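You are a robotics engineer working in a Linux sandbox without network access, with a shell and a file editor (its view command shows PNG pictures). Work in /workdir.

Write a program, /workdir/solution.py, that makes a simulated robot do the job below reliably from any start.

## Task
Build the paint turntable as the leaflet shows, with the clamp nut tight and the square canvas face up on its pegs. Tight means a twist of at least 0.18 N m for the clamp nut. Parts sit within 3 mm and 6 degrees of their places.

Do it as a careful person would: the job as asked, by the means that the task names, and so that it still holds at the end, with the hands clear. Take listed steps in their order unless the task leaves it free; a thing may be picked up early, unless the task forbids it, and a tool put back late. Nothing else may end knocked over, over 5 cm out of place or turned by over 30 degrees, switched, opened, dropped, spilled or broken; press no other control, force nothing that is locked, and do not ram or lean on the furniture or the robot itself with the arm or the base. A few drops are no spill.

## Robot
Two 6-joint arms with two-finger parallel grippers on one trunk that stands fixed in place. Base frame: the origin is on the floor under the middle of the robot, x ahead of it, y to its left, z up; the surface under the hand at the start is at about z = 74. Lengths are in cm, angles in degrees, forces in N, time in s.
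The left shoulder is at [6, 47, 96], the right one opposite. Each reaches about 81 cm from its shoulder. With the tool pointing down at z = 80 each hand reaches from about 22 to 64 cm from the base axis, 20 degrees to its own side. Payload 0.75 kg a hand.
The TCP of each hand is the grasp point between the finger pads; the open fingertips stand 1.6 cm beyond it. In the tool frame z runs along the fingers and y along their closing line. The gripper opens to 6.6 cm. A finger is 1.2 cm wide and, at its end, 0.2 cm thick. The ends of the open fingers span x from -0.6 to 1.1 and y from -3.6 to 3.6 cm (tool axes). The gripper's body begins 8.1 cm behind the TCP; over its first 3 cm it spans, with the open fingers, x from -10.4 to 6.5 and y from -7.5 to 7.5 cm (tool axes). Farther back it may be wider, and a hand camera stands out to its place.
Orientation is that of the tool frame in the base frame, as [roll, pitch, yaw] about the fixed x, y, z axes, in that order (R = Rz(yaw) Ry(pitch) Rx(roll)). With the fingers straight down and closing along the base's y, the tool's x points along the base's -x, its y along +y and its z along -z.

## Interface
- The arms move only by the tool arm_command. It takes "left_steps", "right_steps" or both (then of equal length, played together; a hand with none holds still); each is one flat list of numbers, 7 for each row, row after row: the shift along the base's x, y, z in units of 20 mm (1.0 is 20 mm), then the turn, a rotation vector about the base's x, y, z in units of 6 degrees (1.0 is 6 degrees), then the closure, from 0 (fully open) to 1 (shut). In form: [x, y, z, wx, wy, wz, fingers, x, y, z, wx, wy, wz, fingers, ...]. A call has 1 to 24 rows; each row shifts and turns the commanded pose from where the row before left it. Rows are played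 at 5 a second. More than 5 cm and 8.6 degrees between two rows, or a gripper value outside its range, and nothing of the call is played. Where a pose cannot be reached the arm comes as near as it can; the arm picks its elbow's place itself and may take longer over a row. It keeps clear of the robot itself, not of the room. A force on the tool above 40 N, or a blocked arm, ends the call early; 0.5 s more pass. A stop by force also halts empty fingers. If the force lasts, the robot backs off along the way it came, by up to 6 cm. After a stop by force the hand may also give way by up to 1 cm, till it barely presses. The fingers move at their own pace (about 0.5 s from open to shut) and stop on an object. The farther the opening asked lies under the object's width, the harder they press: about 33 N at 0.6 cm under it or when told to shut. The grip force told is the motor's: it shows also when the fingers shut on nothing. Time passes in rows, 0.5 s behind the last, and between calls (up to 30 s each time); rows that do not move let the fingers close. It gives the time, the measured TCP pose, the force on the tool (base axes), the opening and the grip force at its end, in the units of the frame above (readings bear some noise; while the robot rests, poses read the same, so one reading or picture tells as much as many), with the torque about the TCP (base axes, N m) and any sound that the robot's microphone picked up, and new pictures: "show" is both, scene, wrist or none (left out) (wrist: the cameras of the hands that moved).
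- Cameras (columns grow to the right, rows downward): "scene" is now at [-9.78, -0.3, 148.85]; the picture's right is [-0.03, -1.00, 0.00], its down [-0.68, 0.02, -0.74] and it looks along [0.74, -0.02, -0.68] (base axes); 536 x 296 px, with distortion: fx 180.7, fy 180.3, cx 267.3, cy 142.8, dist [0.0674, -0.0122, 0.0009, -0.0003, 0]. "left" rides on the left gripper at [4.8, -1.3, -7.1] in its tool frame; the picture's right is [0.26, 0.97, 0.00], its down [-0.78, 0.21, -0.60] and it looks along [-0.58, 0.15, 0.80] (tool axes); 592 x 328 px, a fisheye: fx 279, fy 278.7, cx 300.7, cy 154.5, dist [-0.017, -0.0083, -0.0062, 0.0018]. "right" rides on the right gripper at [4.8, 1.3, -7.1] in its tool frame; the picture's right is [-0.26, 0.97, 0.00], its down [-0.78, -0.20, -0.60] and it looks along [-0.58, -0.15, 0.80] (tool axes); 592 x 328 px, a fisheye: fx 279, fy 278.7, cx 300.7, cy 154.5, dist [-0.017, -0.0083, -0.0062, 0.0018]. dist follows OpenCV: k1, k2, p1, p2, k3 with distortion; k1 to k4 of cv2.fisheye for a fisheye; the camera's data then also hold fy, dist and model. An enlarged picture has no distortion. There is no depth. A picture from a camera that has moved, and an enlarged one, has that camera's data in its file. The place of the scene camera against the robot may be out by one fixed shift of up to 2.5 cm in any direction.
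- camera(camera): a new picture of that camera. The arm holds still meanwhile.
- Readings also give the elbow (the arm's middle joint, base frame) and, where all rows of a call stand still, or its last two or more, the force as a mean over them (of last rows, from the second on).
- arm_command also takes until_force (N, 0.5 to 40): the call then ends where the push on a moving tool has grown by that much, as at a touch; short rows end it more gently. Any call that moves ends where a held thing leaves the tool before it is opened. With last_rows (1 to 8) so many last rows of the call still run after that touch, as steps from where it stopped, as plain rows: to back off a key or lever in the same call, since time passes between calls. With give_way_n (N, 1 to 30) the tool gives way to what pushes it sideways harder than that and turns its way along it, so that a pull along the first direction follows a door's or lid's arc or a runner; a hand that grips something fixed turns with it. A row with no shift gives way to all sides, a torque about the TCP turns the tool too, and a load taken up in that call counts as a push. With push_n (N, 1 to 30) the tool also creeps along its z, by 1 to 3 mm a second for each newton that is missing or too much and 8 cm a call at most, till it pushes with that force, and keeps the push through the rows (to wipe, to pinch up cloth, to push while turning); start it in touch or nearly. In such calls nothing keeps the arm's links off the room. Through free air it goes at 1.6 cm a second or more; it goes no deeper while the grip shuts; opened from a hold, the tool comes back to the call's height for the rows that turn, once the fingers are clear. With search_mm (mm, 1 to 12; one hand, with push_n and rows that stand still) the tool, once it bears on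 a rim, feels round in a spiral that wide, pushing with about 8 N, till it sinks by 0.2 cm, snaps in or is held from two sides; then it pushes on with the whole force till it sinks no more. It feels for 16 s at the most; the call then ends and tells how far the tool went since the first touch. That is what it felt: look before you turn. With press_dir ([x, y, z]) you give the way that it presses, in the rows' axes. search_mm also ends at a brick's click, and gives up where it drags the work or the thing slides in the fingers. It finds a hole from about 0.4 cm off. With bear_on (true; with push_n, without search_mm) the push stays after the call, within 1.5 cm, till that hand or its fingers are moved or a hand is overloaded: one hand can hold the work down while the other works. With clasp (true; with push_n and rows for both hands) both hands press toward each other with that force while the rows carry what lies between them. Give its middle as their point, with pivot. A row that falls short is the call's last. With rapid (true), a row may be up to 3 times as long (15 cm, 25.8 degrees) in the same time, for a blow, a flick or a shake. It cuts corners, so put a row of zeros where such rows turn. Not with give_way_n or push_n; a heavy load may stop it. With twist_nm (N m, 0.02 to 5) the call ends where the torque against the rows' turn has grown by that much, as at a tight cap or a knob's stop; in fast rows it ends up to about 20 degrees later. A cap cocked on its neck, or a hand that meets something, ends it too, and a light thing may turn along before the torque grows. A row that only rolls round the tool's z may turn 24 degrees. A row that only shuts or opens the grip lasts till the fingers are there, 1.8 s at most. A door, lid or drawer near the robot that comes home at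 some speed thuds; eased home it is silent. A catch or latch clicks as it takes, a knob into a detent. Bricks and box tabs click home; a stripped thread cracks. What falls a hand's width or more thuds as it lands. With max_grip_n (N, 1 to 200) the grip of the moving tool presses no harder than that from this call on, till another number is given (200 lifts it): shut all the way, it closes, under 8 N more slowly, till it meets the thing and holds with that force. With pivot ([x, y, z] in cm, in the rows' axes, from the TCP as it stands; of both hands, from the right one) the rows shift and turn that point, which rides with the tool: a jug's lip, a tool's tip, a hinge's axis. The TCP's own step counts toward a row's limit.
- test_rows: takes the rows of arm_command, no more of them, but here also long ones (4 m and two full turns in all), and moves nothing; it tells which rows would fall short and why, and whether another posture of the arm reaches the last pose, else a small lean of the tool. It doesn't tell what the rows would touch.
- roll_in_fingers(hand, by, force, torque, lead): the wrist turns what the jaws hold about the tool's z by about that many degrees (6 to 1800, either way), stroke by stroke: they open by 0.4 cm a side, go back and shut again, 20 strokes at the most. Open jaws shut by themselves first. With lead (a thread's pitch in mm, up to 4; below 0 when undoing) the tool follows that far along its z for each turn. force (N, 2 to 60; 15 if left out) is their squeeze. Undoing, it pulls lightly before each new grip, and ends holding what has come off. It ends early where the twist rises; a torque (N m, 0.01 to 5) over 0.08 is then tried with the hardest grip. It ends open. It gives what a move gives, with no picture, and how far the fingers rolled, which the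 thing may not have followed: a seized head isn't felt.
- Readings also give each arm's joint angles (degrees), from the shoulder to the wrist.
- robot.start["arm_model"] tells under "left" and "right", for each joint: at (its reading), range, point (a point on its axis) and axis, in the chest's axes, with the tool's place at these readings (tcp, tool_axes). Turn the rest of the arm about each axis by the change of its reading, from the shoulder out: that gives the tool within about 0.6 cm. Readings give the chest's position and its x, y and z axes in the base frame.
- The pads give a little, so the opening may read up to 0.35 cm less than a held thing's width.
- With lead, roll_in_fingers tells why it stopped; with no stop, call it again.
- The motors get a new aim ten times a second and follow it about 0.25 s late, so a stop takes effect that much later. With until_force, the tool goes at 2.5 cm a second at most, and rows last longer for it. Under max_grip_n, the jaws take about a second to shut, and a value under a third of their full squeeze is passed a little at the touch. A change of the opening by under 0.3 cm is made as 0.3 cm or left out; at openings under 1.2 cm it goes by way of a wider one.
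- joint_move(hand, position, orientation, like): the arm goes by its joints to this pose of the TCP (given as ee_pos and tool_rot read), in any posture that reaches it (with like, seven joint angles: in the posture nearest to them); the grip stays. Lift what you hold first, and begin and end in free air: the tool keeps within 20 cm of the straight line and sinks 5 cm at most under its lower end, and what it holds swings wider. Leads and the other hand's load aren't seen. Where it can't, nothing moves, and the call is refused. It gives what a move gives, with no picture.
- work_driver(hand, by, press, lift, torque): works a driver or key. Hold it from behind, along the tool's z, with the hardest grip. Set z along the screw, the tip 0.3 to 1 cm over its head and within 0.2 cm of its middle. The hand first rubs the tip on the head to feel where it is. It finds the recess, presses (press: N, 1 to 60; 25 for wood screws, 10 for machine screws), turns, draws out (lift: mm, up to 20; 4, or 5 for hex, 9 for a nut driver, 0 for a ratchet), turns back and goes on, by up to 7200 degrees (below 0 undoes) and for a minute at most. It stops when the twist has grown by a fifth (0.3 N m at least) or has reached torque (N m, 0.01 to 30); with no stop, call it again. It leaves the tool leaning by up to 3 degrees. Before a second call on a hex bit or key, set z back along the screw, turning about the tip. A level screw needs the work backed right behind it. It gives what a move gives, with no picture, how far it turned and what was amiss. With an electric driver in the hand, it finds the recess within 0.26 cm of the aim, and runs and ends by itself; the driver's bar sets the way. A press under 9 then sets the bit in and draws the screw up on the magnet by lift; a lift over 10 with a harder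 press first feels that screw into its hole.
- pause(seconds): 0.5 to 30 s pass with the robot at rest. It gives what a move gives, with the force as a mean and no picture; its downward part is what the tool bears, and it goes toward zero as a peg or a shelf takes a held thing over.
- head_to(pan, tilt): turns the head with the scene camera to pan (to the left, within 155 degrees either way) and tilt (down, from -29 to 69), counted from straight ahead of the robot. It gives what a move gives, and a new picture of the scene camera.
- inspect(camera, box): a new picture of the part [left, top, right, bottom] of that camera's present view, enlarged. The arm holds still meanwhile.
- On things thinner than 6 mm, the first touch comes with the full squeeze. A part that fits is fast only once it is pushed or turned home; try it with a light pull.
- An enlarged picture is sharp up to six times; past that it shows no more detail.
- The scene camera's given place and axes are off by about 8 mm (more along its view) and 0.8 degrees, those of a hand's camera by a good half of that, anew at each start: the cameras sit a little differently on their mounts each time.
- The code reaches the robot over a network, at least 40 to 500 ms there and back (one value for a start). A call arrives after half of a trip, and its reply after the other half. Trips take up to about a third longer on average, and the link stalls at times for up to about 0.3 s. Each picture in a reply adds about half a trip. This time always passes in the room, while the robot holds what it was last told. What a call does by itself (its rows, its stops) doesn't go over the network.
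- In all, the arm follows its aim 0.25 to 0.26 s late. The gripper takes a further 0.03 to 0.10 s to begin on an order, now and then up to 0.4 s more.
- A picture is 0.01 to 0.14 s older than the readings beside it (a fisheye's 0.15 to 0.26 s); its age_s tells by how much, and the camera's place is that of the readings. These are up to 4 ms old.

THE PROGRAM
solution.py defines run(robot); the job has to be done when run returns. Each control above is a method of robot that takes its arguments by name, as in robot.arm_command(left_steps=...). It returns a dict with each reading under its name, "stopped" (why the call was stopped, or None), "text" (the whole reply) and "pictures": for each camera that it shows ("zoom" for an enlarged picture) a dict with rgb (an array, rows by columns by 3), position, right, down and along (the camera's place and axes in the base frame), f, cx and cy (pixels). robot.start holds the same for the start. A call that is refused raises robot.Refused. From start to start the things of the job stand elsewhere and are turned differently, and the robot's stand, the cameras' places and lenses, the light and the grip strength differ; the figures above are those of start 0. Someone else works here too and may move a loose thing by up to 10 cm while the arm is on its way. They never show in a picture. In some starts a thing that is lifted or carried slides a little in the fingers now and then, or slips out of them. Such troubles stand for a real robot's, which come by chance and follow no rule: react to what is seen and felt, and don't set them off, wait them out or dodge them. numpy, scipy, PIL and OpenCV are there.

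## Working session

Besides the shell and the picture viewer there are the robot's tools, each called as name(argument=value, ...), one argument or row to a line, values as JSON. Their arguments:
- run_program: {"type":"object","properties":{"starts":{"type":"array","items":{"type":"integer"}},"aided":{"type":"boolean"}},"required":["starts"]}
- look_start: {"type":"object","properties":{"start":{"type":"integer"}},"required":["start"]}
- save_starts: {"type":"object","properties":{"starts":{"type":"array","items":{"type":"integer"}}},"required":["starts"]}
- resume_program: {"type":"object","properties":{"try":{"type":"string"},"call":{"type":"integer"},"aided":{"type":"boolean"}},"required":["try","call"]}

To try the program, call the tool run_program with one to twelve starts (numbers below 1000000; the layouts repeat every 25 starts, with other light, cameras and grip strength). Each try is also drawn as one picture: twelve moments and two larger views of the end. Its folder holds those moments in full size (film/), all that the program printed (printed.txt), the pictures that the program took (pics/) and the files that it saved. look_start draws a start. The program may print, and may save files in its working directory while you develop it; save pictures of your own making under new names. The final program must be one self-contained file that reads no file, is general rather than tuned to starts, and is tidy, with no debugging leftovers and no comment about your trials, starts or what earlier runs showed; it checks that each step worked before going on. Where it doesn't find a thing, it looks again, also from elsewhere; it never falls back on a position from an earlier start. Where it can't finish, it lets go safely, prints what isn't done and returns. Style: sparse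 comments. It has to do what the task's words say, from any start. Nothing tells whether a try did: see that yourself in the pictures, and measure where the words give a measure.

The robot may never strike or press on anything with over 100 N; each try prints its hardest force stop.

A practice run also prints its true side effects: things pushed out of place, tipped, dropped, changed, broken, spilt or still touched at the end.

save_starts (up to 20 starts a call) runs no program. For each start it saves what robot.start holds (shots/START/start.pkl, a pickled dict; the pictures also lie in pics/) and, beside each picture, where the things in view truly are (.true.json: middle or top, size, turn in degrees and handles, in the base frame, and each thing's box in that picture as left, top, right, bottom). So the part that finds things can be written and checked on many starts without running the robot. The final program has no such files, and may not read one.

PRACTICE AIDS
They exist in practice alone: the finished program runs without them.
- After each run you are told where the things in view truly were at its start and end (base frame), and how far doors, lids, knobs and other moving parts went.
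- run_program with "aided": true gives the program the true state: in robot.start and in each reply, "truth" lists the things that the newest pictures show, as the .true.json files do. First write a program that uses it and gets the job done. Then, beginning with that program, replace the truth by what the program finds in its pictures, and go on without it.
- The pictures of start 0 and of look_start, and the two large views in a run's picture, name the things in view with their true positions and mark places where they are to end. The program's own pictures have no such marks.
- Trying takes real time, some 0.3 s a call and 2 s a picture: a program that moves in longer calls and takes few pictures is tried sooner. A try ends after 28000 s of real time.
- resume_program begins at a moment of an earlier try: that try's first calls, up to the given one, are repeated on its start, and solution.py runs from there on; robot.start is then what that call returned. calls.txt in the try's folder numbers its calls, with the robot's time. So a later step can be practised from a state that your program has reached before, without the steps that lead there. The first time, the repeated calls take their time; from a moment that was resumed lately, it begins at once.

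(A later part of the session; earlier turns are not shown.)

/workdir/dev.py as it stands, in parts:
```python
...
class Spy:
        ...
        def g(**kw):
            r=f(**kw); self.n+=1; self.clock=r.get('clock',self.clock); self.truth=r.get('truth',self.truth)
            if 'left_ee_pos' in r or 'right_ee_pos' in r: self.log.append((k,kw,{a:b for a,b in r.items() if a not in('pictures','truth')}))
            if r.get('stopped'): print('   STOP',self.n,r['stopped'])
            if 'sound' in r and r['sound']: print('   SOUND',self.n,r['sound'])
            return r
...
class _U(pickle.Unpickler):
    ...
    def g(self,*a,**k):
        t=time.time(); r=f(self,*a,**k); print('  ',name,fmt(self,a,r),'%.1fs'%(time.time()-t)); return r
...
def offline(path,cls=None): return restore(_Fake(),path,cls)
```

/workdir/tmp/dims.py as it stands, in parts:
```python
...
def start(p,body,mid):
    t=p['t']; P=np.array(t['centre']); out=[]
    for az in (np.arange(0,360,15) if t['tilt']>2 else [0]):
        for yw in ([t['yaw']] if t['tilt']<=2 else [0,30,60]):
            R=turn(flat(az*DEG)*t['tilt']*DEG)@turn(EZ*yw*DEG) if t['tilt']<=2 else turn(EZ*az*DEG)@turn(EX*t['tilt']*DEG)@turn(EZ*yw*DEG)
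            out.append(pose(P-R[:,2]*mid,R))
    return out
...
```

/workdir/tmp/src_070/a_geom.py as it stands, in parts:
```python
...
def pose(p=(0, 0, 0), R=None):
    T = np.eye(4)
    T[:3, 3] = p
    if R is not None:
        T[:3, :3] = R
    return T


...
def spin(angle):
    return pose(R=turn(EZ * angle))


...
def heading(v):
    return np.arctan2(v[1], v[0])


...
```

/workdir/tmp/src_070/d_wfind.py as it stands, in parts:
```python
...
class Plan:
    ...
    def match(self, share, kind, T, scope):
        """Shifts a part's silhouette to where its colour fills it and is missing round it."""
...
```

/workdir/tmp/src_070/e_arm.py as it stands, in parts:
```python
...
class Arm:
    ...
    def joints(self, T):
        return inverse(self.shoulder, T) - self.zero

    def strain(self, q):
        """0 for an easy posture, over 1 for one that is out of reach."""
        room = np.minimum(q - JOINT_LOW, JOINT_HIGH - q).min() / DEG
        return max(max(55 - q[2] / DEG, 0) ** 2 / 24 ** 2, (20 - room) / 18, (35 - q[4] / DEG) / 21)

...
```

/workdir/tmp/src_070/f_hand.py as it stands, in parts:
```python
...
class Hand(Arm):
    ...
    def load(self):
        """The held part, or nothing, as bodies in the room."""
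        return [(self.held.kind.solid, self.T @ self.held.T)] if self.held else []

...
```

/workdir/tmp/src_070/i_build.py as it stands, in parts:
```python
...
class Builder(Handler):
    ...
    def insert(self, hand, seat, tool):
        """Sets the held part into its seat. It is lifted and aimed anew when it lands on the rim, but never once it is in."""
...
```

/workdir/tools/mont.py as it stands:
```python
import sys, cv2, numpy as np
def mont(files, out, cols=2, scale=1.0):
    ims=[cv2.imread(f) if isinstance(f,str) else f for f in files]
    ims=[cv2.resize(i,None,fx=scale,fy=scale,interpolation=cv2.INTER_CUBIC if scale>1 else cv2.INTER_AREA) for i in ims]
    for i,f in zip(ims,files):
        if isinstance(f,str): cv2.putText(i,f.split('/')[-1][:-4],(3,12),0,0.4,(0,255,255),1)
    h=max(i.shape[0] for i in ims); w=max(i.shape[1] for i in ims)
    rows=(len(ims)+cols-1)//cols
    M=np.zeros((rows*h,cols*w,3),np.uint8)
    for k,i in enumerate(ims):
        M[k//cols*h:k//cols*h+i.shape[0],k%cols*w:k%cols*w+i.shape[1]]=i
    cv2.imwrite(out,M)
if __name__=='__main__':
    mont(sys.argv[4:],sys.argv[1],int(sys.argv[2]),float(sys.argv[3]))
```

```bash
cd /workdir; ls runs | grep -E "^06[5-9]|^070" | tr '\n' ' '; for d in runs/06[7-9]_start* runs/070_start*; do f=$d/log.txt; [ -f $f ] || f=$d/printed.txt; echo "== $d"; grep -E "^ \* .*washer|sight_part.*washer|leg washer|Setback.*(washer|left the tool)" $f | cut -c1-165 | head -16; done
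```

```text
065_start0 066_start0 067_start0 067_start1 067_start12 067_start2 067_start4 067_start6 068_start0 068_start1 068_start2 069_start0 069_start1 069_start2 070_start10 070_start13 070_start17 070_start18 070_start2 070_start6 == runs/067_start0
Setback: the left arm was stopped: stopped in row 21 (left hand): the held thing left the tool; the commanded pose is now the measured one
leg washer left lean 10 [-0.03  0.    1.86] False 0.0 [49.89 20.53 74.9 ]
leg washer left lean 34 [-0.47  0.    1.86] True 0.0 [46.25 -3.65 81.59]
 * 328  washer [ 0.01 -0.08  2.94 -0.79  0.17 -0.  ] 0.56 gap 2.42 [([45.8, -3.9, 84.7], 55.0, 1)]
 * 333  washer [-0.02  0.07  2.12 -0.16 -0.02 -0.  ] 0.57 gap 2.42 [([45.7, -3.8, 83.8], 55.0, 1)]
 * 346  washer [-0.04  0.05  1.55 -1.59 -0.65 -0.02] 0.63 gap 2.42 [([45.7, -3.8, 83.3], 56.0, 1)]
 * 350  washer [ 0.08 -0.03  2.06 -0.11 -0.44 -0.01] 0.57 gap 2.42 [([45.9, -3.9, 83.8], 56.0, 1)]
 * 363  washer [ 0.03 -0.    1.47  0.03  0.15  0.  ] 0.52 gap 2.42 [([45.8, -3.9, 83.2], 56.0, 1)]
 * 366  washer [-0.04 -0.07  2.15 -0.34 -0.71 -0.01] 0.60 gap 2.42 [([45.7, -3.9, 83.9], 56.0, 1)]
 * 386  washer [-0.03  0.08  0.35 -1.57 -0.31 -0.03] 0.63 gap 2.61 [([45.7, -3.9, 82.0], 57.0, 1)]
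   sight_part 394 washer h -0.00 tilt 0.9 score 0.75[([45.8, -4.0, 81.6], 57.0, 0)] 2.3s
== runs/067_start1
leg washer left lean 22 [0.59 0.   1.75] False 0.0 [35.45 -3.14 76.1 ]
leg washer right lean 2 [0.12 0.   1.78] True 0.0 [45.96 -8.62 81.51]
 * 319  washer [ 0.08 -0.15  3.7  -1.03 -0.6  -0.01] 0.65 gap 2.42 [([46.1, -9.0, 85.3], 114.0, 0)]
 * 323  washer [ 0.04  0.    2.    0.03 -0.29 -0.  ] 0.64 gap 2.42 [([45.9, -9.0, 83.7], 114.0, 1)]
 * 335  washer [-0.    0.02  0.06  0.8  -0.35 -0.01] 0.64 gap 2.63 [([45.9, -9.0, 81.7], 114.0, 1)]
   sight_part 339 washer h 0.04 tilt 0.3 score 0.61[([45.9, -9.0, 81.6], 114.0, 0)] 2.2s
Setback: the right arm was stopped: stopped in row 5 (right hand): the held thing left the tool; the commanded pose is now the measured one
== runs/067_start12
== runs/067_start2
== runs/067_start4
leg washer left lean 34 [-0.47  0.    1.86] True 0.0 [50.78 -4.1  81.42]
 * 324  washer [ 0.04  0.14  3.27  0.01 -0.   -0.  ] 0.63 gap 2.41 [([50.8, -3.8, 84.9], -133.0, 1)]
 * 327  washer [-0.    0.02  1.73 -0.07  0.35  0.  ] 0.65 gap 2.41 [([50.8, -3.9, 83.4], -133.0, 1)]
 * 335  washer [-0.07  0.03  0.2   0.67  0.74 -0.  ] 0.64 gap 2.63 [([50.7, -3.9, 81.8], -133.0, 0)]
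   sight_part 339 washer h 0.05 tilt 0.1 score 0.74[([50.7, -3.9, 81.6], -134.0, 0)] 2.7s
== runs/067_start6
leg washer left lean 26 [-0.34  0.    1.9 ] True 0.0 [45.63 -3.76 81.49]
 * 323  washer [-0.62 -0.36  3.11 -0.34  0.06  0.  ] 0.71 gap 2.41 [([45.1, -4.3, 84.9], -168.0, 2)]
 * 329  washer [ 0.03  0.09  2.2  -0.86  0.33  0.01] 0.72 gap 2.41 [([45.8, -3.8, 84.0], -169.0, 2)]
 * 336  washer [ 0.08 -0.06  1.31 -1.71 -0.21 -0.  ] 0.77 gap 2.41 [([45.8, -4.0, 83.1], -169.0, 1)]
 * 340  washer [ 0.15  0.02  2.13 -0.    0.31  0.  ] 0.74 gap 2.41 [([45.9, -4.0, 84.0], -169.0, 2)]
 * 349  washer [ 0.01 -0.01  1.52 -0.69  0.49  0.01] 0.75 gap 2.41 [([45.7, -3.9, 83.3], -169.0, 2)]
 * 357  washer [ 0.07 -0.09  1.99 -0.42  0.57  0.  ] 0.72 gap 2.41 [([45.8, -3.9, 83.8], -170.0, 2)]
 * 369  washer [-0.   -0.04  1.44 -0.63  0.02  0.  ] 0.73 gap 2.41 [([45.7, -3.9, 83.2], -170.0, 2)]
 * 373  washer [ 0.09 -0.    2.05 -0.49 -0.24 -0.  ] 0.73 gap 2.41 [([45.8, -3.9, 83.8], -170.0, 2)]
 * 393  washer [-0.04  0.03  0.08  0.52  0.7   0.01] 0.69 gap 2.7 [([45.8, -3.9, 81.7], -170.0, 1)]
   sight_part 397 washer h 0.03 tilt 0.7 score 0.69[([45.8, -3.9, 81.6], -170.0, 0)] 2.2s
== runs/068_start0
== runs/068_start1
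== runs/068_start2
== runs/069_start0
== runs/069_start1
== runs/069_start2
== runs/070_start10
leg washer left [0.59 0.   1.75] lean 22 False 0.0 [40.62 -3.48 76.1 ]
leg washer right [-0.03  0.    1.86] lean 11 True 0.0 [ 46.17 -14.01  81.37]
 * 394  washer [-0.05  0.01  3.34  0.06 -0.75  0.  ] 0.73 gap 2.67 [ 46.16 -14.15  84.99] [([45.7, -14.0, 85.0], -8.0, 1)]
 * 397  washer [-0.09 -0.03  1.97 -0.63  0.1  -0.  ] 0.73 gap 2.67 [ 46.1  -14.19  83.59] [([45.7, -14.0, 83.6], -8.0, 1)]
 * 408  washer [-0.04 -0.04  0.64  2.21 -5.41  0.01] 0.70 gap 2.72 [ 46.11 -14.19  82.29] [([45.7, -14.0, 82.3], -9.0, 6)]
   sight_part 417 washer h 0.06 score 0.71[([45.8, -14.0, 81.6], -10.0, 0)] 2.0s
== runs/070_start13
leg washer left [-0.62  0.    1.79] lean 43 True 0.0 [51.73 -4.46 81.6 ]
 * 479  washer [ 0.09  0.21  3.48 -2.66  0.77 -0.01] 0.69 gap 2.58 [51.83 -4.23 85.39] [([50.9, -3.8, 85.1], 141.0, 3)]
 * 483  washer [ 0.04 -0.04  2.15 -0.49  0.1  -0.  ] 0.68 gap 2.58 [51.76 -4.52 84.03] [([50.9, -4.1, 83.8], 141.0, 0)]
 * 498  washer [-0.15  0.1   0.71 -0.02  0.82  0.01] 0.69 gap 2.58 [51.52 -4.33 82.6 ] [([50.7, -3.9, 82.3], 140.0, 0)]
Setback: the left arm was stopped: stopped in row 4 (left hand): the held thing left the tool; the commanded pose is now the measured one
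   sight_part 515 washer h 0.00 score 0.71[([50.7, -4.0, 81.6], 145.0, 0)] 2.6s
== runs/070_start17
leg washer left [-0.47  0.    1.86] lean 34 True 0.0 [45.86 -8.9  81.64]
 * 332  washer [-0.23 -0.39  3.25 -1.42 -0.03 -0.01] 0.63 gap 2.64 [45.86 -9.25 85.18] [([45.5, -9.2, 85.0], 34.0, 1)]
 * 335  washer [-0.04 -0.12  2.39 -0.97 -0.64 -0.01] 0.61 gap 2.64 [46.16 -9.05 84.29] [([45.8, -9.0, 84.1], 34.0, 0)]
 * 353  washer [-0.01  0.1   1.61 -6.08 -4.14 -0.03] 0.67 gap 2.67 [46.09 -8.73 83.55] [([45.7, -8.7, 83.3], 34.0, 7)]
leg washer left [-0.62  0.    1.79] lean 42 True 0.0 [45.94 -8.68 81.47]
 * 395  washer [-0.3   0.19  3.37 -1.06 -0.21 -0.01] 0.69 gap 2.67 [45.9  -8.63 85.35] [([45.4, -8.7, 85.0], 64.0, 1)]
 * 400  washer [ 0.08 -0.06  2.1  -0.27 -0.19 -0.  ] 0.68 gap 2.67 [46.25 -8.84 84.1 ] [([45.8, -8.9, 83.8], 64.0, 0)]
 * 413  washer [  0.08  -0.02   0.8   -7.69 -12.67  -0.13] 0.68 gap 2.7 [46.13 -8.78 82.77] [([45.8, -8.9, 82.4], 63.0, 15)]
   sight_part 427 washer h -0.22 score 0.25[([46.2, -9.2, 82.7], 61.0, 68)] 2.4s
Setback: the washer did not stay in its place
   sight_part 443 washer h 0.23 score 0.23[([46.2, -9.2, 82.7], 61.0, 68)] 3.0s
leg washer left [-0.03  0.    1.86] lean 10 False 0.0 [49.93 15.35 74.9 ]
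leg washer left [-0.2   0.    1.89] lean 18 False 0.0 [49.93 15.35 74.9 ]
Setback: the washer is out of reach
   sight_part 481 washer h -0.18 score 0.14[([46.1, -8.7, 82.7], 140.0, 68)] 2.6s
leg washer left [-0.47  0.    1.86] lean 35 True 0.0 [46.1  -8.94 81.68]
== runs/070_start18
Setback: the left arm was stopped: stopped in row 6 (left hand): the held thing left the tool; the commanded pose is now the measured one
Setback: the left arm was stopped: stopped in row 6 (left hand): the held thing left the tool; the commanded pose is now the measured one
leg washer left [-0.34  0.    1.9 ] lean 26 True 0.0 [45.32 -4.42 81.55]
Setback: the fingers missed the washer
leg washer left [-0.34  0.    1.9 ] lean 25 True 0.0 [45.28 -4.32 81.27]
Setback: the washer is not where it was
leg washer left [-0.47  0.    1.86] lean 34 True 0.0 [45.27 -4.34 81.25]
Setback: the fingers missed the washer
leg washer left [-0.76  0.    1.69] lean 50 True 0.0 [45.27 -4.36 81.28]
leg washer left [-0.85  0.    1.38]
leg washer left [-0.47  0.    1.86] lean 34 True 0.0 [45.27 -4.36 81.28]
 * 452  washer [-0.23  0.25  2.82  1.02  0.19 -0.  ] 0.72 gap 2.69 [45.22 -4.13 84.69] [([45.5, -3.7, 84.5], -63.0, 2)]
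 * 455  washer [-0.02 -0.09  2.07  0.16 -0.34  0.  ] 0.71 gap 2.69 [45.4  -4.48 83.95] [([45.7, -4.0, 83.8], -63.0, 1)]
 * 466  washer [ -0.03   0.     1.32 -16.39 -26.33   0.  ] 0.53 gap 2.76 [45.33 -4.36 83.14] [([45.8, -4.0, 82.9], -73.0, 34)]
leg washer left [-0.47  0.    1.86] lean 34 True 0.0 [45.22 -4.33 81.28]
 * 501  washer [-0.24  0.18  3.06  0.58  0.11  0.  ] 0.72 gap 2.66 [45.15 -4.2  84.91] [([45.5, -3.8, 84.7], -53.0, 1)]
== runs/070_start2
Setback: the right arm was stopped: stopped in row 6 (right hand): the held thing left the tool; the commanded pose is now the measured one
leg washer left [0.59 0.   1.75] lean 22 False 0.0 [50.44 16.45 74.9 ]
leg washer left [-0.62  0.    1.79] lean 42 True 0.0 [56.68 -3.59 81.58]
 * 406  washer [-0.04 -0.3   3.4  -1.37 -0.93 -0.01] 0.75 gap 2.63 [56.67 -3.86 85.29] [([55.7, -4.2, 85.1], -91.0, 1)]
 * 409  washer [ 0.06 -0.03  2.22 -0.03  0.2   0.  ] 0.74 gap 2.66 [56.8  -3.61 84.09] [([55.8, -4.0, 83.9], -92.0, 1)]
 * 422  washer [ 0.1  -0.02  1.54 -0.97 -0.14 -0.  ] 0.75 gap 2.66 [56.81 -3.62 83.39] [([55.9, -4.0, 83.2], -92.0, 0)]
 * 425  washer [ 0.04 -0.11  2.3  -0.23  0.5  -0.  ] 0.72 gap 2.66 [56.73 -3.69 84.16] [([55.8, -4.0, 84.0], -92.0, 1)]
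 * 450  washer [ 0.24 -0.12  1.52 -3.58 -4.48 -0.03] 0.75 gap 2.66 [56.86 -3.61 83.42] [([55.9, -4.0, 83.3], -92.0, 5)]
 * 459  washer [ 0.08  0.08  2.46 -0.12 -0.42 -0.  ] 0.71 gap 2.66 [56.81 -3.47 84.3 ] [([55.9, -3.8, 84.2], -92.0, 0)]
 * 467  washer [ 0.05 -0.06  1.59 -0.65 -0.41 -0.  ] 0.72 gap 2.66 [56.74 -3.58 83.44] [([55.8, -3.9, 83.3], -92.0, 0)]
 * 472  washer [ 0.03  0.    2.22 -0.36 -0.03 -0.  ] 0.72 gap 2.66 [56.76 -3.56 84.11] [([55.8, -3.9, 84.0], -92.0, 0)]
 * 482  washer [-0.09  0.15  1.6   0.03 -0.31 -0.  ] 0.72 gap 2.66 [56.61 -3.38 83.47] [([55.7, -3.7, 83.3], -92.0, 1)]
 * 485  washer [ 0.   -0.08  2.12 -0.6  -0.48 -0.  ] 0.72 gap 2.66 [56.72 -3.62 83.96] [([55.8, -4.0, 83.8], -92.0, 0)]
 * 509  washer [-0.1   0.08  1.5  -7.07 -6.94 -0.06] 0.71 gap 2.69 [56.5  -3.4  83.35] [([55.7, -3.8, 83.1], -89.0, 10)]
leg washer left [-0.62  0.    1.79] lean 42 True 0.0 [56.71 -3.65 81.45]
 * 543  washer [ 0.31 -0.29  3.13 -1.43 -1.06 -0.01] 0.74 gap 2.66 [56.97 -3.78 85.01] [([56.0, -4.1, 84.8], -71.0, 1)]
== runs/070_start6
leg washer left [-0.47  0.    1.86] lean 34 True 0.0 [45.65 -3.7  81.52]
 * 477  washer [-0.04 -0.    3.14  0.15  0.1   0.  ] 0.56 gap 2.67 [45.64 -3.73 84.98] [([45.8, -3.9, 84.9], 165.0, 1)]
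 * 481  washer [ 0.03 -0.04  2.13  0.23  0.3   0.  ] 0.61 gap 2.67 [45.7  -3.79 83.98] [([45.9, -3.9, 83.8], 165.0, 1)]
 * 500  washer [ 0.04 -0.14  1.59 -0.56 -0.19 -0.  ] 0.63 gap 2.7 [45.68 -3.84 83.41] [([45.8, -4.0, 83.3], 164.0, 0)]
 * 504  washer [ 0.11 -0.05  2.09 -0.27 -0.09 -0.  ] 0.61 gap 2.7 [45.74 -3.77 83.95] [([45.9, -3.9, 83.8], 164.0, 1)]
 * 514  washer [-0.06 -0.03  1.56 -1.26 -0.16 -0.01] 0.62 gap 2.7 [45.59 -3.83 83.41] [([45.8, -4.0, 83.3], 164.0, 0)]
 * 519  washer [ 0.08  0.01  2.   -0.12 -0.07 -0.  ] 0.60 gap 2.7 [45.74 -3.74 83.87] [([45.9, -3.9, 83.7], 164.0, 1)]
 * 538  washer [-0.05 -0.03  0.51 -5.96 -1.   -0.06] 0.66 gap 2.75 [45.55 -3.7  82.38] [([45.7, -4.0, 82.2], 164.0, 6)]
   sight_part 556 washer h 0.05 score 0.72[([45.9, -4.0, 81.6], 166.0, 0)] 2.0s
```

```bash
cd /workdir/runs/070_start17; ls | grep -E "dbg_(3[2-9]|4[0-4])"; sed -n '410,430p' calls.txt | cut -c1-230; python ../../tools/mont.py /workdir/tmp/m.png 3 0.7 dbg_{353_,400_,413_,427_sight,443_sight}.jpg ../070_start18/dbg_466_.jpg
```

```text
dbg_328_held.jpg
dbg_332_.jpg
dbg_335_.jpg
dbg_353_.jpg
dbg_390_held.jpg
dbg_395_.jpg
dbg_400_.jpg
dbg_413_.jpg
dbg_427_sight.jpg
dbg_443_sight.jpg
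dbg_446_spot.jpg
410 715.2 s arm_command
411 716.7 s arm_command
412 716.9 s camera
413 717.2 s inspect
414 720.6 s arm_command
415 722.3 s arm_command
416 723.8 s arm_command
417 725.4 s arm_command
418 726.9 s arm_command
419 728.8 s arm_command
420 730.4 s arm_command
421 731.9 s arm_command
422 733.5 s arm_command
423 735.0 s arm_command
424 736.3 s arm_command
425 738.3 s arm_command
426 738.5 s camera
427 738.8 s inspect
428 741.0 s pause
429 742.5 s arm_command
430 744.6 s arm_command
```

View /workdir/tmp/m.png

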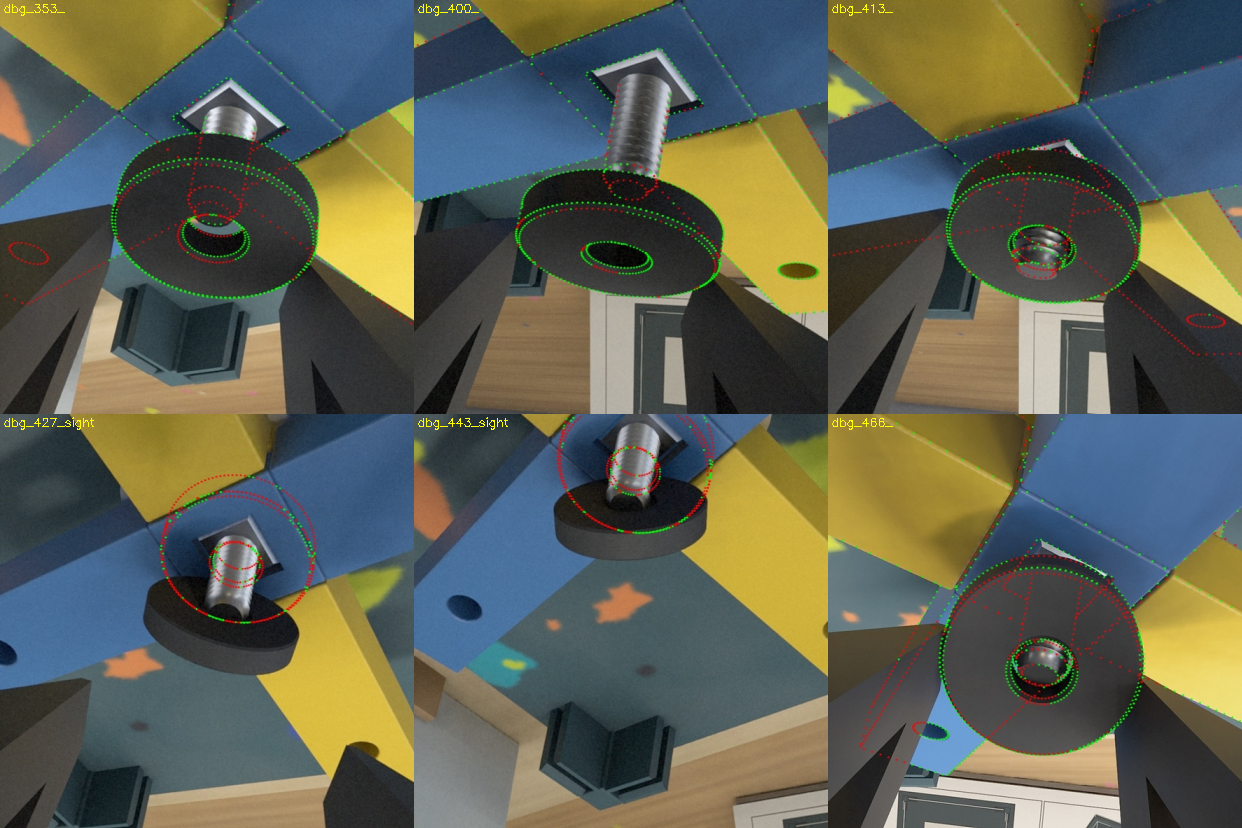

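```bash
cd /workdir; cat > tmp/brief.py <<'E'
import sys,re
for f in sys.argv[1:]:
    print('==',f); out=[]; last=0
    for l in open(f+'/log.txt'):
        l=l.rstrip()
        m=re.match(r' \* (\d+)\s+(.*?) \[(.*?)\]',l)
        if m:
            v=[float(x) for x in m.group(3).split()]
            out.append('(%.2f %.1f %.0f)'%((v[0]**2+v[1]**2)**.5,v[2],(v[3]**2+v[4]**2)**.5)); continue
        if l.startswith('leg'): out.append('\n'+re.sub(r'\[.*?\]','',l)[4:].replace('  ',' '))
        elif l.startswith('Setback'): out.append('\n!! '+l[9:75])
        elif l.startswith('## '): out.append('\n'+' '.join(l.split()[2:5:2]))
        elif l.startswith('shove'): out.append('\nshove %.0f %s'%(float(l.split()[1]),l.split()[2]))
        elif l.startswith('rake'): out.append('\nrake')
        elif 'sight_part' in l: out.append('h'+l.split(' h ')[1][:5])
        elif l.startswith('Traceback'): out.append('\nTRACEBACK')
    print(' '.join(out))
E
python tmp/brief.py runs/070_start2 runs/070_start6
```

```text
== runs/070_start2

s0 54 
thrust bearing left lean 26 False 0.0  
thrust bearing right lean 34 True 0.0  
!! the right arm was stopped: stopped in row 6 (right hand): the held 
thrust bearing right lean 34 True 0.0  (0.14 4.4 1) (0.07 3.4 1) (0.03 2.5 3) h2.48  h2.46  h-0.09 
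s1 172 
hub left lean 26 False 0.0  
hub right lean 34 True 0.0  (0.16 3.5 0) (0.03 2.4 0) (0.04 0.5 1) h0.03  
s2 233 
yellow arm left lean 34 True 0.0  (0.29 4.4 1) (0.19 1.3 0) (0.04 0.0 1) h-0.02 
s3 281 
rake 
blue arm left lean 34 True 90.0  
shove 90 left 
blue arm left lean 34 True 0.0  (0.37 3.9 1) (0.12 1.2 2) (0.06 0.6 1) (0.17 1.0 1) (0.16 0.0 1) h0.04  
s4 373 
washer left lean 22 False 0.0  
washer left lean 42 True 0.0  (0.30 3.4 2) (0.07 2.2 0) (0.10 1.5 1) (0.12 2.3 1) (0.27 1.5 6) (0.11 2.5 0) (0.08 1.6 1) (0.03 2.2 0) (0.17 1.6 0) (0.08 2.1 1) (0.13 1.5 10) 
!! the left arm cannot reach that far 
washer left lean 42 True 0.0  (0.42 3.1 2) (0.04 1.8 0) (0.04 1.3 20) 
!! the left arm cannot reach that far 
washer left lean 26 False 0.0  
washer right lean 34 True 0.0  (0.22 3.4 1) (0.12 1.8 1) (0.03 0.8 1) h0.05  
s5 636 
clamp nut left lean 42 True 0.0  (0.35 3.1 1) (0.12 1.4 1) (0.06 1.1 1) (0.12 1.7 1) (0.14 1.1 4) (0.09 1.6 1) (0.20 0.8 0) h0.79  h0.78  h0.57  h0.36  h0.16  h0.08  h0.04  
s6 815 
peg right lean 18 True 0.0  (0.32 3.0 0) (0.04 1.5 0) (0.01 0.4 1) h-0.06 
peg left lean 34 True 0.0  (0.57 3.0 0) (0.07 1.3 0) (0.09 1.5 0) (0.09 1.5 0) (0.30 1.7 1) (0.04 1.4 0) (0.27 1.5 1) (0.07 1.4 0) (0.18 1.5 1) (0.11 1.5 0) (0.10 1.1 1) (0.04 1.5 0) (0.11 1.1 1) (0.09 1.3 0) (0.01 1.0 1) (0.06 1.6 0) (0.12 1.1 1) (0.08 1.6 0) (0.09 0.9 1) (0.04 1.7 0) (0.11 2.1 1) (0.02 1.5 0) (0.31 1.5 1) (0.03 1.4 0) (0.09 1.0 1) 
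!! the peg does not go in 
peg left lean 34 True 0.0  (0.59 3.2 0) (0.06 1.7 0) (0.15 1.0 2) (0.09 1.4 1) (0.06 0.9 2) (0.10 1.5 1) (0.05 1.0 1) (0.10 1.6 1) (0.03 1.1 1) (0.07 1.6 0) (0.07 0.9 2) h-0.05 
peg left lean 35 True 45.0  
shove 45 right 
peg left lean 34 True 0.0  (0.94 3.4 0) (0.04 1.6 1) (0.14 1.1 1) (0.08 1.7 1) (0.09 0.5 3) h-0.06 
peg left lean 46 True 90.0  
shove 90 left 
peg left lean 46 True 0.0  (0.48 3.4 0) (0.11 1.6 0) (0.05 0.5 1) h-0.06 
shove 15 right 
shove 6 right 
s7 1437 
canvas right lean 81 True 0.0  
!! no clear way for the right hand (0.72 3.4 1) (0.08 1.3 0) (0.11 -0.2 0) (0.25 -0.0 2) (0.31 0.7 1) (0.30 0.1 0) (0.22 0.1 1) (0.18 0.2 1) 
s8 1547 
wall right lean 43 True 0.0  (0.20 2.2 3) (0.04 0.6 0) (0.17 0.2 2) 
s9 1578 
wall right lean 8 True 0.0  (0.22 5.5 1) (0.03 3.2 0) (0.05 1.8 0) 
s10 1615 
wall right lean 38 True 0.0  (0.37 2.5 1) (0.17 0.5 0) (0.11 0.1 1) 
s11 1643 
wall right lean 0 True 0.0  (0.73 5.4 2) (0.05 3.1 0) (0.07 1.7 1) 
s12 1682 
s13 1684 
s14 1690
== runs/070_start6

s0 54 
thrust bearing left lean 34 True 0.0  (0.66 4.3 1) (0.07 3.2 0) (0.06 2.4 6) h2.50  h2.41  h-0.03 
s1 115 
hub left lean 34 True 0.0  (0.67 3.3 1) (0.26 2.3 1) (0.08 0.4 1) h0.08  
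s2 158 
rake 
yellow arm left lean 18 True 0.0  (0.34 4.7 1) (0.02 1.6 1) (0.02 0.1 1) h-0.02 
s3 217 
blue arm left lean 18 True 90.0  
shove 90 left 
blue arm left lean 18 True 0.0  (0.26 4.0 1) (0.06 1.0 1) (0.13 0.6 2) (0.20 1.1 0) (0.08 0.6 3) (0.08 1.0 1) (0.08 0.7 1) (0.05 1.1 1) (0.18 0.6 2) (0.12 0.9 1) (0.16 0.6 1) (0.09 1.1 1) (0.10 0.6 0) (0.05 1.2 0) (0.19 0.6 2) (0.18 1.2 1) (0.22 0.6 2) (0.13 1.2 1) (0.20 0.8 9) (0.07 1.1 1) (0.01 0.3 1) h0.03  
s4 458 
washer left lean 34 True 0.0  (0.04 3.1 0) (0.05 2.1 0) (0.15 1.6 1) (0.12 2.1 0) (0.07 1.6 1) (0.08 2.0 0) (0.06 0.5 6) h0.05  
s5 556 
clamp nut left lean 34 True 0.0  (0.26 2.6 0) (0.11 1.6 1) (0.13 1.1 0) (0.04 1.6 0) (0.14 1.2 1) (0.06 1.6 1) (0.14 1.2 1) (0.10 1.5 1) (0.24 1.2 1) (0.04 1.4 1) (0.08 1.1 2) (0.16 1.7 3) (0.24 1.2 0) (0.04 1.2 0) (0.02 1.2 1) (0.02 1.2 1) (0.19 1.2 1) (0.08 1.5 0) (0.13 1.2 1) (0.05 1.3 1) (0.11 1.1 1) (0.10 1.5 1) (0.15 1.2 1) (0.09 1.5 1) (0.20 1.2 1) 
!! the clamp nut does not go in 
clamp nut left lean 34 True 0.0  (0.14 2.7 1) (0.04 1.6 0) (0.10 1.2 0) (0.08 1.5 0) (0.14 1.2 1) (0.16 1.7 0) (0.17 1.2 1) (0.08 1.5 0) (0.25 1.2 1) (0.12 1.5 1) (0.09 1.1 2) (0.07 1.6 1) (0.14 1.2 1) (0.01 1.3 1) (0.06 1.2 1) (0.09 1.5 1) (0.23 1.2 1) (0.06 1.5 1) (0.21 1.2 2) (0.06 1.5 1) (0.07 1.1 2) (0.14 1.8 2) (0.34 1.2 2) (0.16 1.6 1) (0.16 1.2 1) 
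!! the clamp nut does not go in 
clamp nut left lean 34 True 0.0  (0.22 2.3 0) (0.10 1.6 1) (0.14 1.2 1) (0.08 1.5 0) (0.05 1.2 3) (0.14 1.6 1) (0.05 1.2 1) (0.01 1.4 1) (0.11 1.2 1) (0.05 1.4 1) (0.07 1.2 2) (0.12 1.6 1) (0.16 1.2 1) (0.06 1.7 1) (0.14 1.2 0) (0.13 1.7 0) (0.06 1.2 2) (0.04 1.4 1) (0.37 1.2 1) (0.13 1.5 1) (0.19 0.8 1) h0.79  h0.81  h0.56  h0.36  h0.16  h0.08  h0.10  
s6 1369 
peg left lean 10 True 0.0  (0.11 2.3 1) (0.07 1.6 0) (0.06 0.4 2) h-0.10 
peg left lean 10 True 90.0  
shove 90 right 
peg left lean 10 True 0.0  (0.28 2.8 0) (0.04 1.5 0) (0.08 0.4 3) h-0.10 
peg left lean 10 True 90.0  
shove 90 left 
peg left lean 10 True 0.0  (0.16 2.6 0) (0.05 1.7 0) (0.05 0.4 2) h-0.09 
peg left lean 30 True 0.0  (0.61 3.3 3) (0.05 1.3 1) (0.02 0.2 4) h-0.06 
s7 1532 
canvas right lean 81 True 0.0  (0.45 3.8 1) (0.11 1.4 0) (0.17 0.1 0) 
!! no clear way for the right hand 
s8 1577 
wall right lean 25 True 0.0  (0.42 3.0 0) (0.03 0.5 0) (0.04 -0.1 0) 
s9 1607 
wall right lean 0 True 0.0  (0.50 5.7 1) (0.06 3.1 0) (0.05 1.8 0) 
s10 1645 
wall right lean 25 True 0.0  (0.03 2.8 0) (0.08 0.8 1) (0.07 0.1 1) 
s11 1677 
wall right lean 0 True 0.0  (0.88 5.4 4) (0.09 3.3 1) (0.08 1.8 0) 
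s12 1713 
s13 1715 
s14 1721
```

```bash
cd /workdir; grep -E "^ \* .*clamp|check_base|check_rotor" runs/070_start6/log.txt | awk '/clamp/{p=1} p' | head -66 | cut -c1-150; grep -E "^ \* .*peg" runs/070_start2/log.txt | sed -n '4,28p' | cut -c1-150
```

```text
 * 571  clamp nut [ 0.16 -0.2   2.64  0.11  0.03  0.  ] 0.79 gap 3.1 [45.8  -3.95 85.42] [([46.1, -4.4, 85.1], 68.0, 0)]
   check_base 0.72[ 0.2  -0.06  0.17  0.34 -0.43  0.31] 0.3s
   check_rotor 0.68[   0.      0.06    2.87   -0.33    0.99 -152.71] 0.4s
 * 574  clamp nut [ 0.11  0.02  1.6  -0.72 -0.74 -0.01] 0.79 gap 3.1 [45.74 -3.68 84.38] [([46.0, -4.2, 84.1], 69.0, 0)]
   check_base 0.71[ 0.2  -0.11  0.17  0.33 -0.45  0.33] 0.3s
   check_rotor 0.71[   0.01    0.05    2.86   -0.35    1.05 -152.59] 0.4s
 * 589  clamp nut [ 0.03  0.13  1.14 -0.45  0.04  0.  ] 0.81 gap 3.1 [45.67 -3.62 83.91] [([46.0, -4.1, 83.6], 69.0, 1)]
   check_base 0.70[ 0.19 -0.12  0.17  0.31 -0.44  0.29] 0.3s
   check_rotor 0.69[   0.01    0.05    2.87   -0.32    0.61 -152.52] 0.4s
 * 592  clamp nut [ 0.04  0.02  1.55 -0.15  0.35  0.  ] 0.79 gap 3.1 [45.68 -3.72 84.33] [([46.0, -4.2, 84.0], 69.0, 1)]
   check_base 0.73[ 0.16 -0.12  0.16  0.46 -0.51  0.37] 0.2s
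   check_rotor 0.68[   0.04    0.11    2.87   -0.53    0.97 -152.65] 0.3s
 * 607  clamp nut [ 0.13 -0.04  1.2  -1.35 -0.3  -0.  ] 0.80 gap 3.07 [45.76 -3.73 83.97] [([46.1, -4.2, 83.7], 69.0, 1)]
   check_base 0.71[ 0.17 -0.12  0.19  0.37 -0.5   0.35] 0.3s
   check_rotor 0.69[   0.02    0.06    2.87   -0.29    0.57 -152.56] 0.4s
 * 610  clamp nut [ 0.06 -0.01  1.59 -0.52  0.34  0.  ] 0.79 gap 3.07 [45.68 -3.74 84.39] [([46.0, -4.2, 84.0], 68.0, 1)]
   check_base 0.73[ 0.23 -0.11  0.19  0.32 -0.42  0.32] 0.3s
   check_rotor 0.70[  -0.02    0.03    2.86   -0.26    0.78 -152.51] 0.4s
 * 627  clamp nut [ 0.1  -0.1   1.21 -1.42 -0.12 -0.  ] 0.80 gap 3.07 [45.74 -3.85 84.  ] [([46.0, -4.3, 83.7], 68.0, 1)]
   check_base 0.72[ 0.14 -0.14  0.16  0.34 -0.54  0.41] 0.3s
   check_rotor 0.68[   0.05    0.07    2.86   -0.54    0.83 -152.72] 0.4s
 * 630  clamp nut [ 0.09  0.04  1.51 -0.6   0.1   0.  ] 0.81 gap 3.07 [45.72 -3.7  84.27] [([46.0, -4.2, 84.0], 68.0, 1)]
   check_base 0.72[ 0.22 -0.12  0.17  0.32 -0.43  0.29] 0.3s
   check_rotor 0.71[  -0.01    0.05    2.86   -0.34    0.92 -152.57] 0.4s
 * 646  clamp nut [ 0.24  0.03  1.2  -1.24 -0.3  -0.01] 0.80 gap 3.07 [45.89 -3.71 83.98] [([46.2, -4.2, 83.7], 68.0, 1)]
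   check_base 0.71[ 0.12 -0.09  0.14  0.43 -0.38  0.3 ] 0.2s
   check_rotor 0.58[   0.03    0.06    2.87   -0.74    1.37 -152.82] 0.2s
 * 651  clamp nut [-0.03 -0.02  1.41 -1.14  0.34  0.02] 0.80 gap 3.07 [45.61 -3.76 84.16] [([45.9, -4.2, 83.9], 68.0, 1)]
   check_base 0.72[ 0.2  -0.13  0.15  0.25 -0.38  0.35] 0.3s
   check_rotor 0.68[  -0.01    0.04    2.92   -1.26    3.39 -152.63] 0.4s
 * 669  clamp nut [-0.02  0.08  1.09 -1.61 -1.56 -0.03] 0.80 gap 3.07 [45.69 -3.81 83.89] [([46.0, -4.3, 83.6], 68.0, 0)]
   check_base 0.69[ 0.15 -0.15  0.15  0.3  -0.5   0.35] 0.3s
   check_rotor 0.67[   0.04    0.01    2.87   -0.31    0.43 -152.66] 0.4s
 * 675  clamp nut [ 0.12 -0.11  1.74  2.14  1.48  0.02] 0.81 gap 3.07 [45.75 -3.93 84.5 ] [([46.1, -4.4, 84.2], 67.0, 3)]
   check_base 0.72[ 0.25 -0.16  0.17  0.3  -0.59  0.4 ] 0.3s
   check_rotor 0.66[  -0.      0.01    2.86   -0.02    0.04 -152.47] 0.4s
 * 694  clamp nut [ 0.23 -0.07  1.2   0.22 -0.25  0.  ] 0.79 gap 3.07 [45.86 -3.86 83.97] [([46.2, -4.3, 83.7], 68.0, 0)]
   check_base 0.70[ 0.18 -0.13  0.16  0.36 -0.52  0.33] 0.3s
   check_rotor 0.69[  -0.      0.05    2.86   -0.39    1.01 -152.66] 0.4s
 * 698  clamp nut [-0.01  0.04  1.25 -0.16 -0.06 -0.  ] 0.80 gap 3.07 [45.6  -3.73 84.02] [([45.9, -4.2, 83.7], 68.0, 1)]
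   check_base 0.71[ 0.2  -0.1   0.18  0.37 -0.49  0.38] 0.3s
   check_rotor 0.71[   0.01    0.02    2.86   -0.38    0.76 -152.7 ] 0.4s
 * 713  clamp nut [ 0.02 -0.    1.19 -0.47 -0.47 -0.01] 0.80 gap 3.07 [45.65 -3.76 83.97] [([45.9, -4.2, 83.6], 68.0, 0)]
   check_base 0.71[ 0.21 -0.1   0.18  0.37 -0.49  0.38] 0.3s
   check_rotor 0.70[   0.      0.03    2.86   -0.39    0.84 -152.69] 0.5s
 * 715  clamp nut [ 0.02  0.    1.19 -0.49 -0.49 -0.01] 0.80 gap 3.07 [45.66 -3.76 83.97] [([45.9, -4.2, 83.6], 68.0, 0)]
   check_base 0.71[ 0.19 -0.14  0.18  0.33 -0.53  0.36] 0.3s
   check_rotor 0.69[   0.03    0.04    2.87   -0.36    0.14 -152.71] 0.4s
 * 730  clamp nut [ 0.1  -0.16  1.2  -0.81 -0.29 -0.01] 0.80 gap 3.07 [45.73 -3.89 83.98] [([46.0, -4.4, 83.7], 68.0, 1)]
   check_base 0.72[ 0.21 -0.12  0.19  0.33 -0.56  0.36] 0.3s
   check_rotor 0.69[   0.03    0.04    2.86   -0.41    0.52 -152.72] 0.4s
 * 735  clamp nut [ 0.04  0.07  1.47 -0.35 -0.35 -0.  ] 0.79 gap 3.07 [45.7  -3.67 84.26] [([46.0, -4.2, 83.9], 68.0, 0)]
   check_base 0.70[ 0.18 -0.1   0.18  0.35 -0.49  0.41] 0.3s
   check_rotor 0.67[   0.01    0.04    2.87   -0.69    1.51 -152.75] 0.4s
 * 748  clamp nut [ 0.1   0.09  1.19 -0.89 -0.72 -0.01] 0.81 gap 3.07 [45.74 -3.68 83.98] [([46.0, -4.2, 83.7], 68.0, 0)]
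   check_base 0.72[ 0.21 -0.12  0.19  0.3  -0.48  0.43] 0.3s
   check_rotor 0.70[  -0.01    0.03    2.86   -0.29    0.83 -152.68] 0.4s
 * 752  clamp nut [0.   0.05 1.32 0.37 1.   0.02] 0.80 gap 3.07 [45.63 -3.73 84.11] [([45.9, -4.2, 83.8], 67.0, 2)]
   check_base 0.70[ 0.19 -0.13  0.2   0.33 -0.51  0.42] 0.3s
   check_rotor 0.68[   0.      0.04    2.86   -0.3     0.72 -152.55] 0.3s
 * 762  clamp nut [-0.05  0.1   1.13 -0.96  0.34  0.  ] 0.80 gap 3.07 [45.56 -3.66 83.92] [([45.9, -4.1, 83.6], 67.0, 1)]
   check_base 0.72[ 0.19 -0.11  0.18  0.33 -0.48  0.34] 0.3s
   check_rotor 0.68[   0.01    0.03    2.87   -0.24    0.48 -152.57] 0.4s
 * 769  clamp nut [ 0.09  0.04  1.5  -0.41  0.63  0.01] 0.80 gap 3.07 [45.71 -3.69 84.29] [([46.0, -4.2, 84.0], 66.0, 1)]
   check_base 0.72[ 0.21 -0.12  0.19  0.33 -0.54  0.34] 0.3s
   check_rotor 0.68[  -0.01    0.03    2.86   -0.23    0.8  -152.56] 0.4s
 * 863  peg [ 0.14 -0.55  2.97 -0.16  0.09 -0.  ] 0.70 gap 2.21 [50.78 -2.01 85.61] [([49.9, -2.3, 85.4], 96.0, 0)]
 * 872  peg [ 0.03 -0.06  1.26  0.36  0.14  0.  ] 0.70 gap 2.21 [50.64 -1.53 83.91] [([49.8, -1.8, 83.8], 96.0, 1)]
 * 886  peg [-0.07 -0.05  1.53  0.16  0.14  0.  ] 0.69 gap 2.21 [50.54 -1.5  84.18] [([49.7, -1.8, 84.0], 96.0, 1)]
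 * 888  peg [-0.07 -0.05  1.54  0.1   0.25  0.  ] 0.68 gap 2.21 [50.54 -1.51 84.2 ] [([49.7, -1.8, 84.0], 96.0, 1)]
 * 902  peg [ 0.19 -0.23  1.74 -0.82 -1.02 -0.01] 0.72 gap 2.21 [50.76 -1.67 84.38] [([49.9, -2.0, 84.2], 96.0, 1)]
 * 906  peg [-0.03  0.02  1.41  0.2  -0.09  0.  ] 0.69 gap 2.21 [50.58 -1.45 84.06] [([49.7, -1.8, 83.9], 96.0, 0)]
 * 926  peg [ 0.15 -0.23  1.48 -1.   -0.79 -0.02] 0.71 gap 2.21 [50.72 -1.68 84.1 ] [([49.9, -2.0, 83.9], 96.0, 1)]
 * 929  peg [-0.07 -0.01  1.37 -0.19 -0.11 -0.  ] 0.68 gap 2.21 [50.5  -1.47 84.01] [([49.7, -1.8, 83.9], 96.0, 0)]
 * 943  peg [ 0.17 -0.05  1.52 -0.47 -0.76 -0.01] 0.71 gap 2.21 [50.73 -1.51 84.16] [([49.9, -1.8, 84.0], 96.0, 1)]
 * 946  peg [-0.08 -0.07  1.48 -0.4  -0.05 -0.  ] 0.69 gap 2.21 [50.49 -1.5  84.13] [([49.7, -1.8, 84.0], 96.0, 0)]
 * 965  peg [-0.08 -0.06  1.12 -0.87 -0.33 -0.02] 0.67 gap 2.21 [50.46 -1.5  83.77] [([49.7, -1.8, 83.6], 96.0, 1)]
 * 969  peg [-0.03 -0.03  1.5   0.3   0.04  0.  ] 0.68 gap 2.21 [50.57 -1.49 84.16] [([49.7, -1.8, 84.0], 96.0, 1)]
 * 988  peg [ 0.08 -0.08  1.11 -0.18 -0.53 -0.  ] 0.70 gap 2.21 [50.68 -1.53 83.74] [([49.8, -1.8, 83.6], 96.0, 1)]
 * 991  peg [-0.05 -0.07  1.32  0.22 -0.18  0.  ] 0.70 gap 2.21 [50.56 -1.5  83.95] [([49.7, -1.8, 83.8], 96.0, 0)]
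 * 1014  peg [ 0.01 -0.    1.03 -0.73 -0.86 -0.01] 0.68 gap 2.21 [50.51 -1.45 83.69] [([49.7, -1.8, 83.5], 96.0, 1)]
 * 1017  peg [-0.02 -0.06  1.63 -0.4  -0.3  -0.01] 0.70 gap 2.21 [50.52 -1.55 84.29] [([49.7, -1.8, 84.1], 96.0, 0)]
 * 1037  peg [ 0.   -0.12  1.11 -0.8  -0.3  -0.01] 0.66 gap 2.21 [50.52 -1.61 83.76] [([49.7, -1.9, 83.6], 96.0, 1)]
 * 1041  peg [-0.05 -0.06  1.55  0.19  0.44  0.  ] 0.69 gap 2.21 [50.52 -1.59 84.2 ] [([49.7, -1.9, 84.1], 96.0, 1)]
 * 1063  peg [ 0.08 -0.04  0.94 -0.54 -0.66 -0.01] 0.69 gap 2.21 [50.62 -1.52 83.57] [([49.8, -1.8, 83.4], 96.0, 1)]
 * 1066  peg [-0.01 -0.04  1.7   0.02 -0.08 -0.  ] 0.68 gap 2.21 [50.54 -1.51 84.36] [([49.7, -1.8, 84.2], 96.0, 0)]
 * 1080  peg [-0.07 -0.09  2.14 -0.59 -0.38 -0.01] 0.68 gap 2.21 [50.48 -1.53 84.79] [([49.6, -1.8, 84.6], 96.0, 1)]
 * 1083  peg [ 0.01 -0.02  1.49 -0.17 -0.42 -0.  ] 0.69 gap 2.21 [50.55 -1.48 84.12] [([49.7, -1.8, 84.0], 96.0, 1)]
 * 1097  peg [ 0.08 -0.3   1.53 -0.82 -0.9  -0.01] 0.69 gap 2.21 [50.58 -1.73 84.18] [([49.7, -2.0, 84.0], 96.0, 1)]
 * 1101  peg [-0.03  0.01  1.44 -0.02 -0.28 -0.  ] 0.68 gap 2.21 [50.5  -1.46 84.07] [([49.7, -1.8, 83.9], 96.0, 1)]
 * 1117  peg [-0.01  0.09  1.03 -0.11 -0.53 -0.  ] 0.69 gap 2.21 [50.53 -1.39 83.65] [([49.7, -1.7, 83.5], 96.0, 1)]
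```

```bash
cd /workdir; grep -E "^ \* .*clamp" runs/070_start6/log.txt | tail -3 | cut -c1-150; grep -E "^leg peg" runs/070_start2/log.txt; cat > tmp/a1.py <<'E'
import sys; sys.path.insert(0,'/workdir')
from dev import *
b=offline('/workdir/runs/070_start2/state_s6.pkl',Job)
h=b.left; print(np.degrees(h.zero))
G=[g for g in PEG.grasps if abs(g[0,3]+0.46)<0.02][0]
for z in (0,0.4,1.0,1.5):
  for dh in (-30,-15,0,15,30):
    T=pose([50.55,-1.5,80.45+z])@spin(heading(np.array([50.55,-1.5,0])-h.shoulder)+dh*DEG)@G
    q=h.joints(T); print(z,dh,np.degrees(q),h.strain(q))
E
python tmp/a1.py; python - <<'E'
import pickle,glob
d=pickle.load(open(glob.glob('/workdir/shots/*/start.pkl')[0],'rb'))
print([ (j['range'],j['at']) for j in d['arm_model']['left']['joints']] if 'joints' in d['arm_model']['left'] else d['arm_model']['left'])
E
```

```text
 * 1250  clamp nut [ 0.36  0.07  1.2  -1.19 -0.72 -0.01] 0.73 gap 3.04 [46.17 -3.52 83.99] [([46.4, -4.1, 83.7], 99.0, 1)]
 * 1253  clamp nut [ 0.12 -0.05  1.48  0.34  0.66 -0.  ] 0.74 gap 3.04 [45.85 -3.47 84.27] [([46.0, -4.0, 84.0], 99.0, 1)]
 * 1262  clamp nut [-0.13  0.14  0.84 -0.64 -0.19  0.01] 0.76 gap 3.04 [45.8  -3.52 83.65] [([46.0, -4.1, 83.3], 96.0, 2)]
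leg peg right [-0.2   0.    3.33] lean 18 True 0.0 [54.85 -9.76 80.54]
leg peg left [-0.46  0.    3.23] lean 34 True 0.0 [50.7  -1.5  80.39]
leg peg left [-0.46  0.    3.23] lean 34 True 0.0 [50.54 -1.45 80.37]
leg peg left [-0.46  0.    3.23] lean 35 True 45.0 [53.91  2.17 80.5 ]
leg peg left [-0.46  0.    3.23] lean 34 True 0.0 [53.82  1.81 80.53]
leg peg left [0.8  0.   2.95] lean 46 True 90.0 [53.57  2.02 80.41]
leg peg left [0.8  0.   2.95] lean 46 True 0.0 [53.34  1.74 80.52]
[ 0.23 -0.11  0.02  1.14  0.07  0.  ]
0 -30 [-41.71  52.97  54.85 -27.87  46.8   50.01] 0.275884490962376
0 -15 [-44.51  49.62  61.39 -17.73  37.52  28.49] 0.09010128544789096
0 0 [-47.66  48.55  63.49  -1.14  33.98  -0.  ] 0.04849023067939603
0 15 [-50.82  49.62  61.39  15.46  37.52 -28.5 ] 0.09010128544789096
0 30 [-53.62  52.97  54.85  25.6   46.8  -50.02] 0.2758844909623752
0.4 -30 [-41.71  52.64  54.69 -27.66  47.24  49.71] 0.2577398472614861
0.4 -15 [-44.51  49.28  61.25 -17.55  37.98  28.27] 0.07094190383996708
0.4 0 [-47.66  48.2   63.34  -1.14  34.47  -0.  ] 0.025119167190433972
0.4 15 [-50.82  49.28  61.25  15.28  37.98 -28.27] 0.07094190383996708
0.4 30 [-53.62  52.64  54.69  25.39  47.24 -49.72] 0.2577398472614847
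1.0 -30 [-41.71  52.16  54.42 -27.36  47.91  49.27] 0.23134909892828295
1.0 -15 [-44.51  48.77  61.01 -17.29  38.7   27.93] 0.042945879402461924
1.0 0 [-47.66  47.69  63.11  -1.14  35.22  -0.  ] 0.0
1.0 15 [-50.82  48.77  61.01  15.02  38.7  -27.94] 0.042945879402461924
1.0 30 [-53.62  52.16  54.42  25.09  47.91 -49.27] 0.23134909892828187
1.5 -30 [-41.71  51.78  54.17 -27.11  48.47  48.89] 0.21012802281436707
1.5 -15 [-44.51  48.37  60.78 -17.07  39.31  27.65] 0.020307850829270693
1.5 0 [-47.66  47.27  62.89  -1.14  35.85  -0.  ] 0.0
1.5 15 [-50.82  48.37  60.78  14.8   39.31 -27.66] 0.020307850829270693
1.5 30 [-53.62  51.78  54.17  24.84  48.47 -48.9 ] 0.2101280228143657
{'at': [52.49, 19.32, 0.0, 76.61, 0.09, 85.03, 52.25], 'range': [[-175.0, 175.0], [-104.0, 70.0], [0.0, 0.0], [2.0, 178.0], [-175.0, 175.0], [-105.0, 126.0], [-175.0, 175.0]], 'point': [[6.0, 47.0, -4.8], [6.0, 47.0, 0.0], [6.0, 47.0, 0.0], [15.47, 34.67, 26.34], [27.58, 18.89, 24.27], [33.63, 11.0, 23.24], [33.51, 11.13, 12.77]], 'axis': [[0.0, 0.0, -1.0], [0.7933, 0.6089, 0.0], [0.0, 0.0, 0.0], [0.7933, 0.6089, 0.0], [-0.6056, 0.789, 0.1033], [0.7932, 0.609, -0.0015], [0.0114, -0.0124, 0.9999]], 'slides': [False, False, False, False, False, False, False], 'tcp': [33.41, 11.24, 3.27], 'tool_axes': [[-0.9999, 0.0032, 0.0107], [0.0033, 0.9999, 0.0124], [-0.0107, 0.0124, -0.9999]]}
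```

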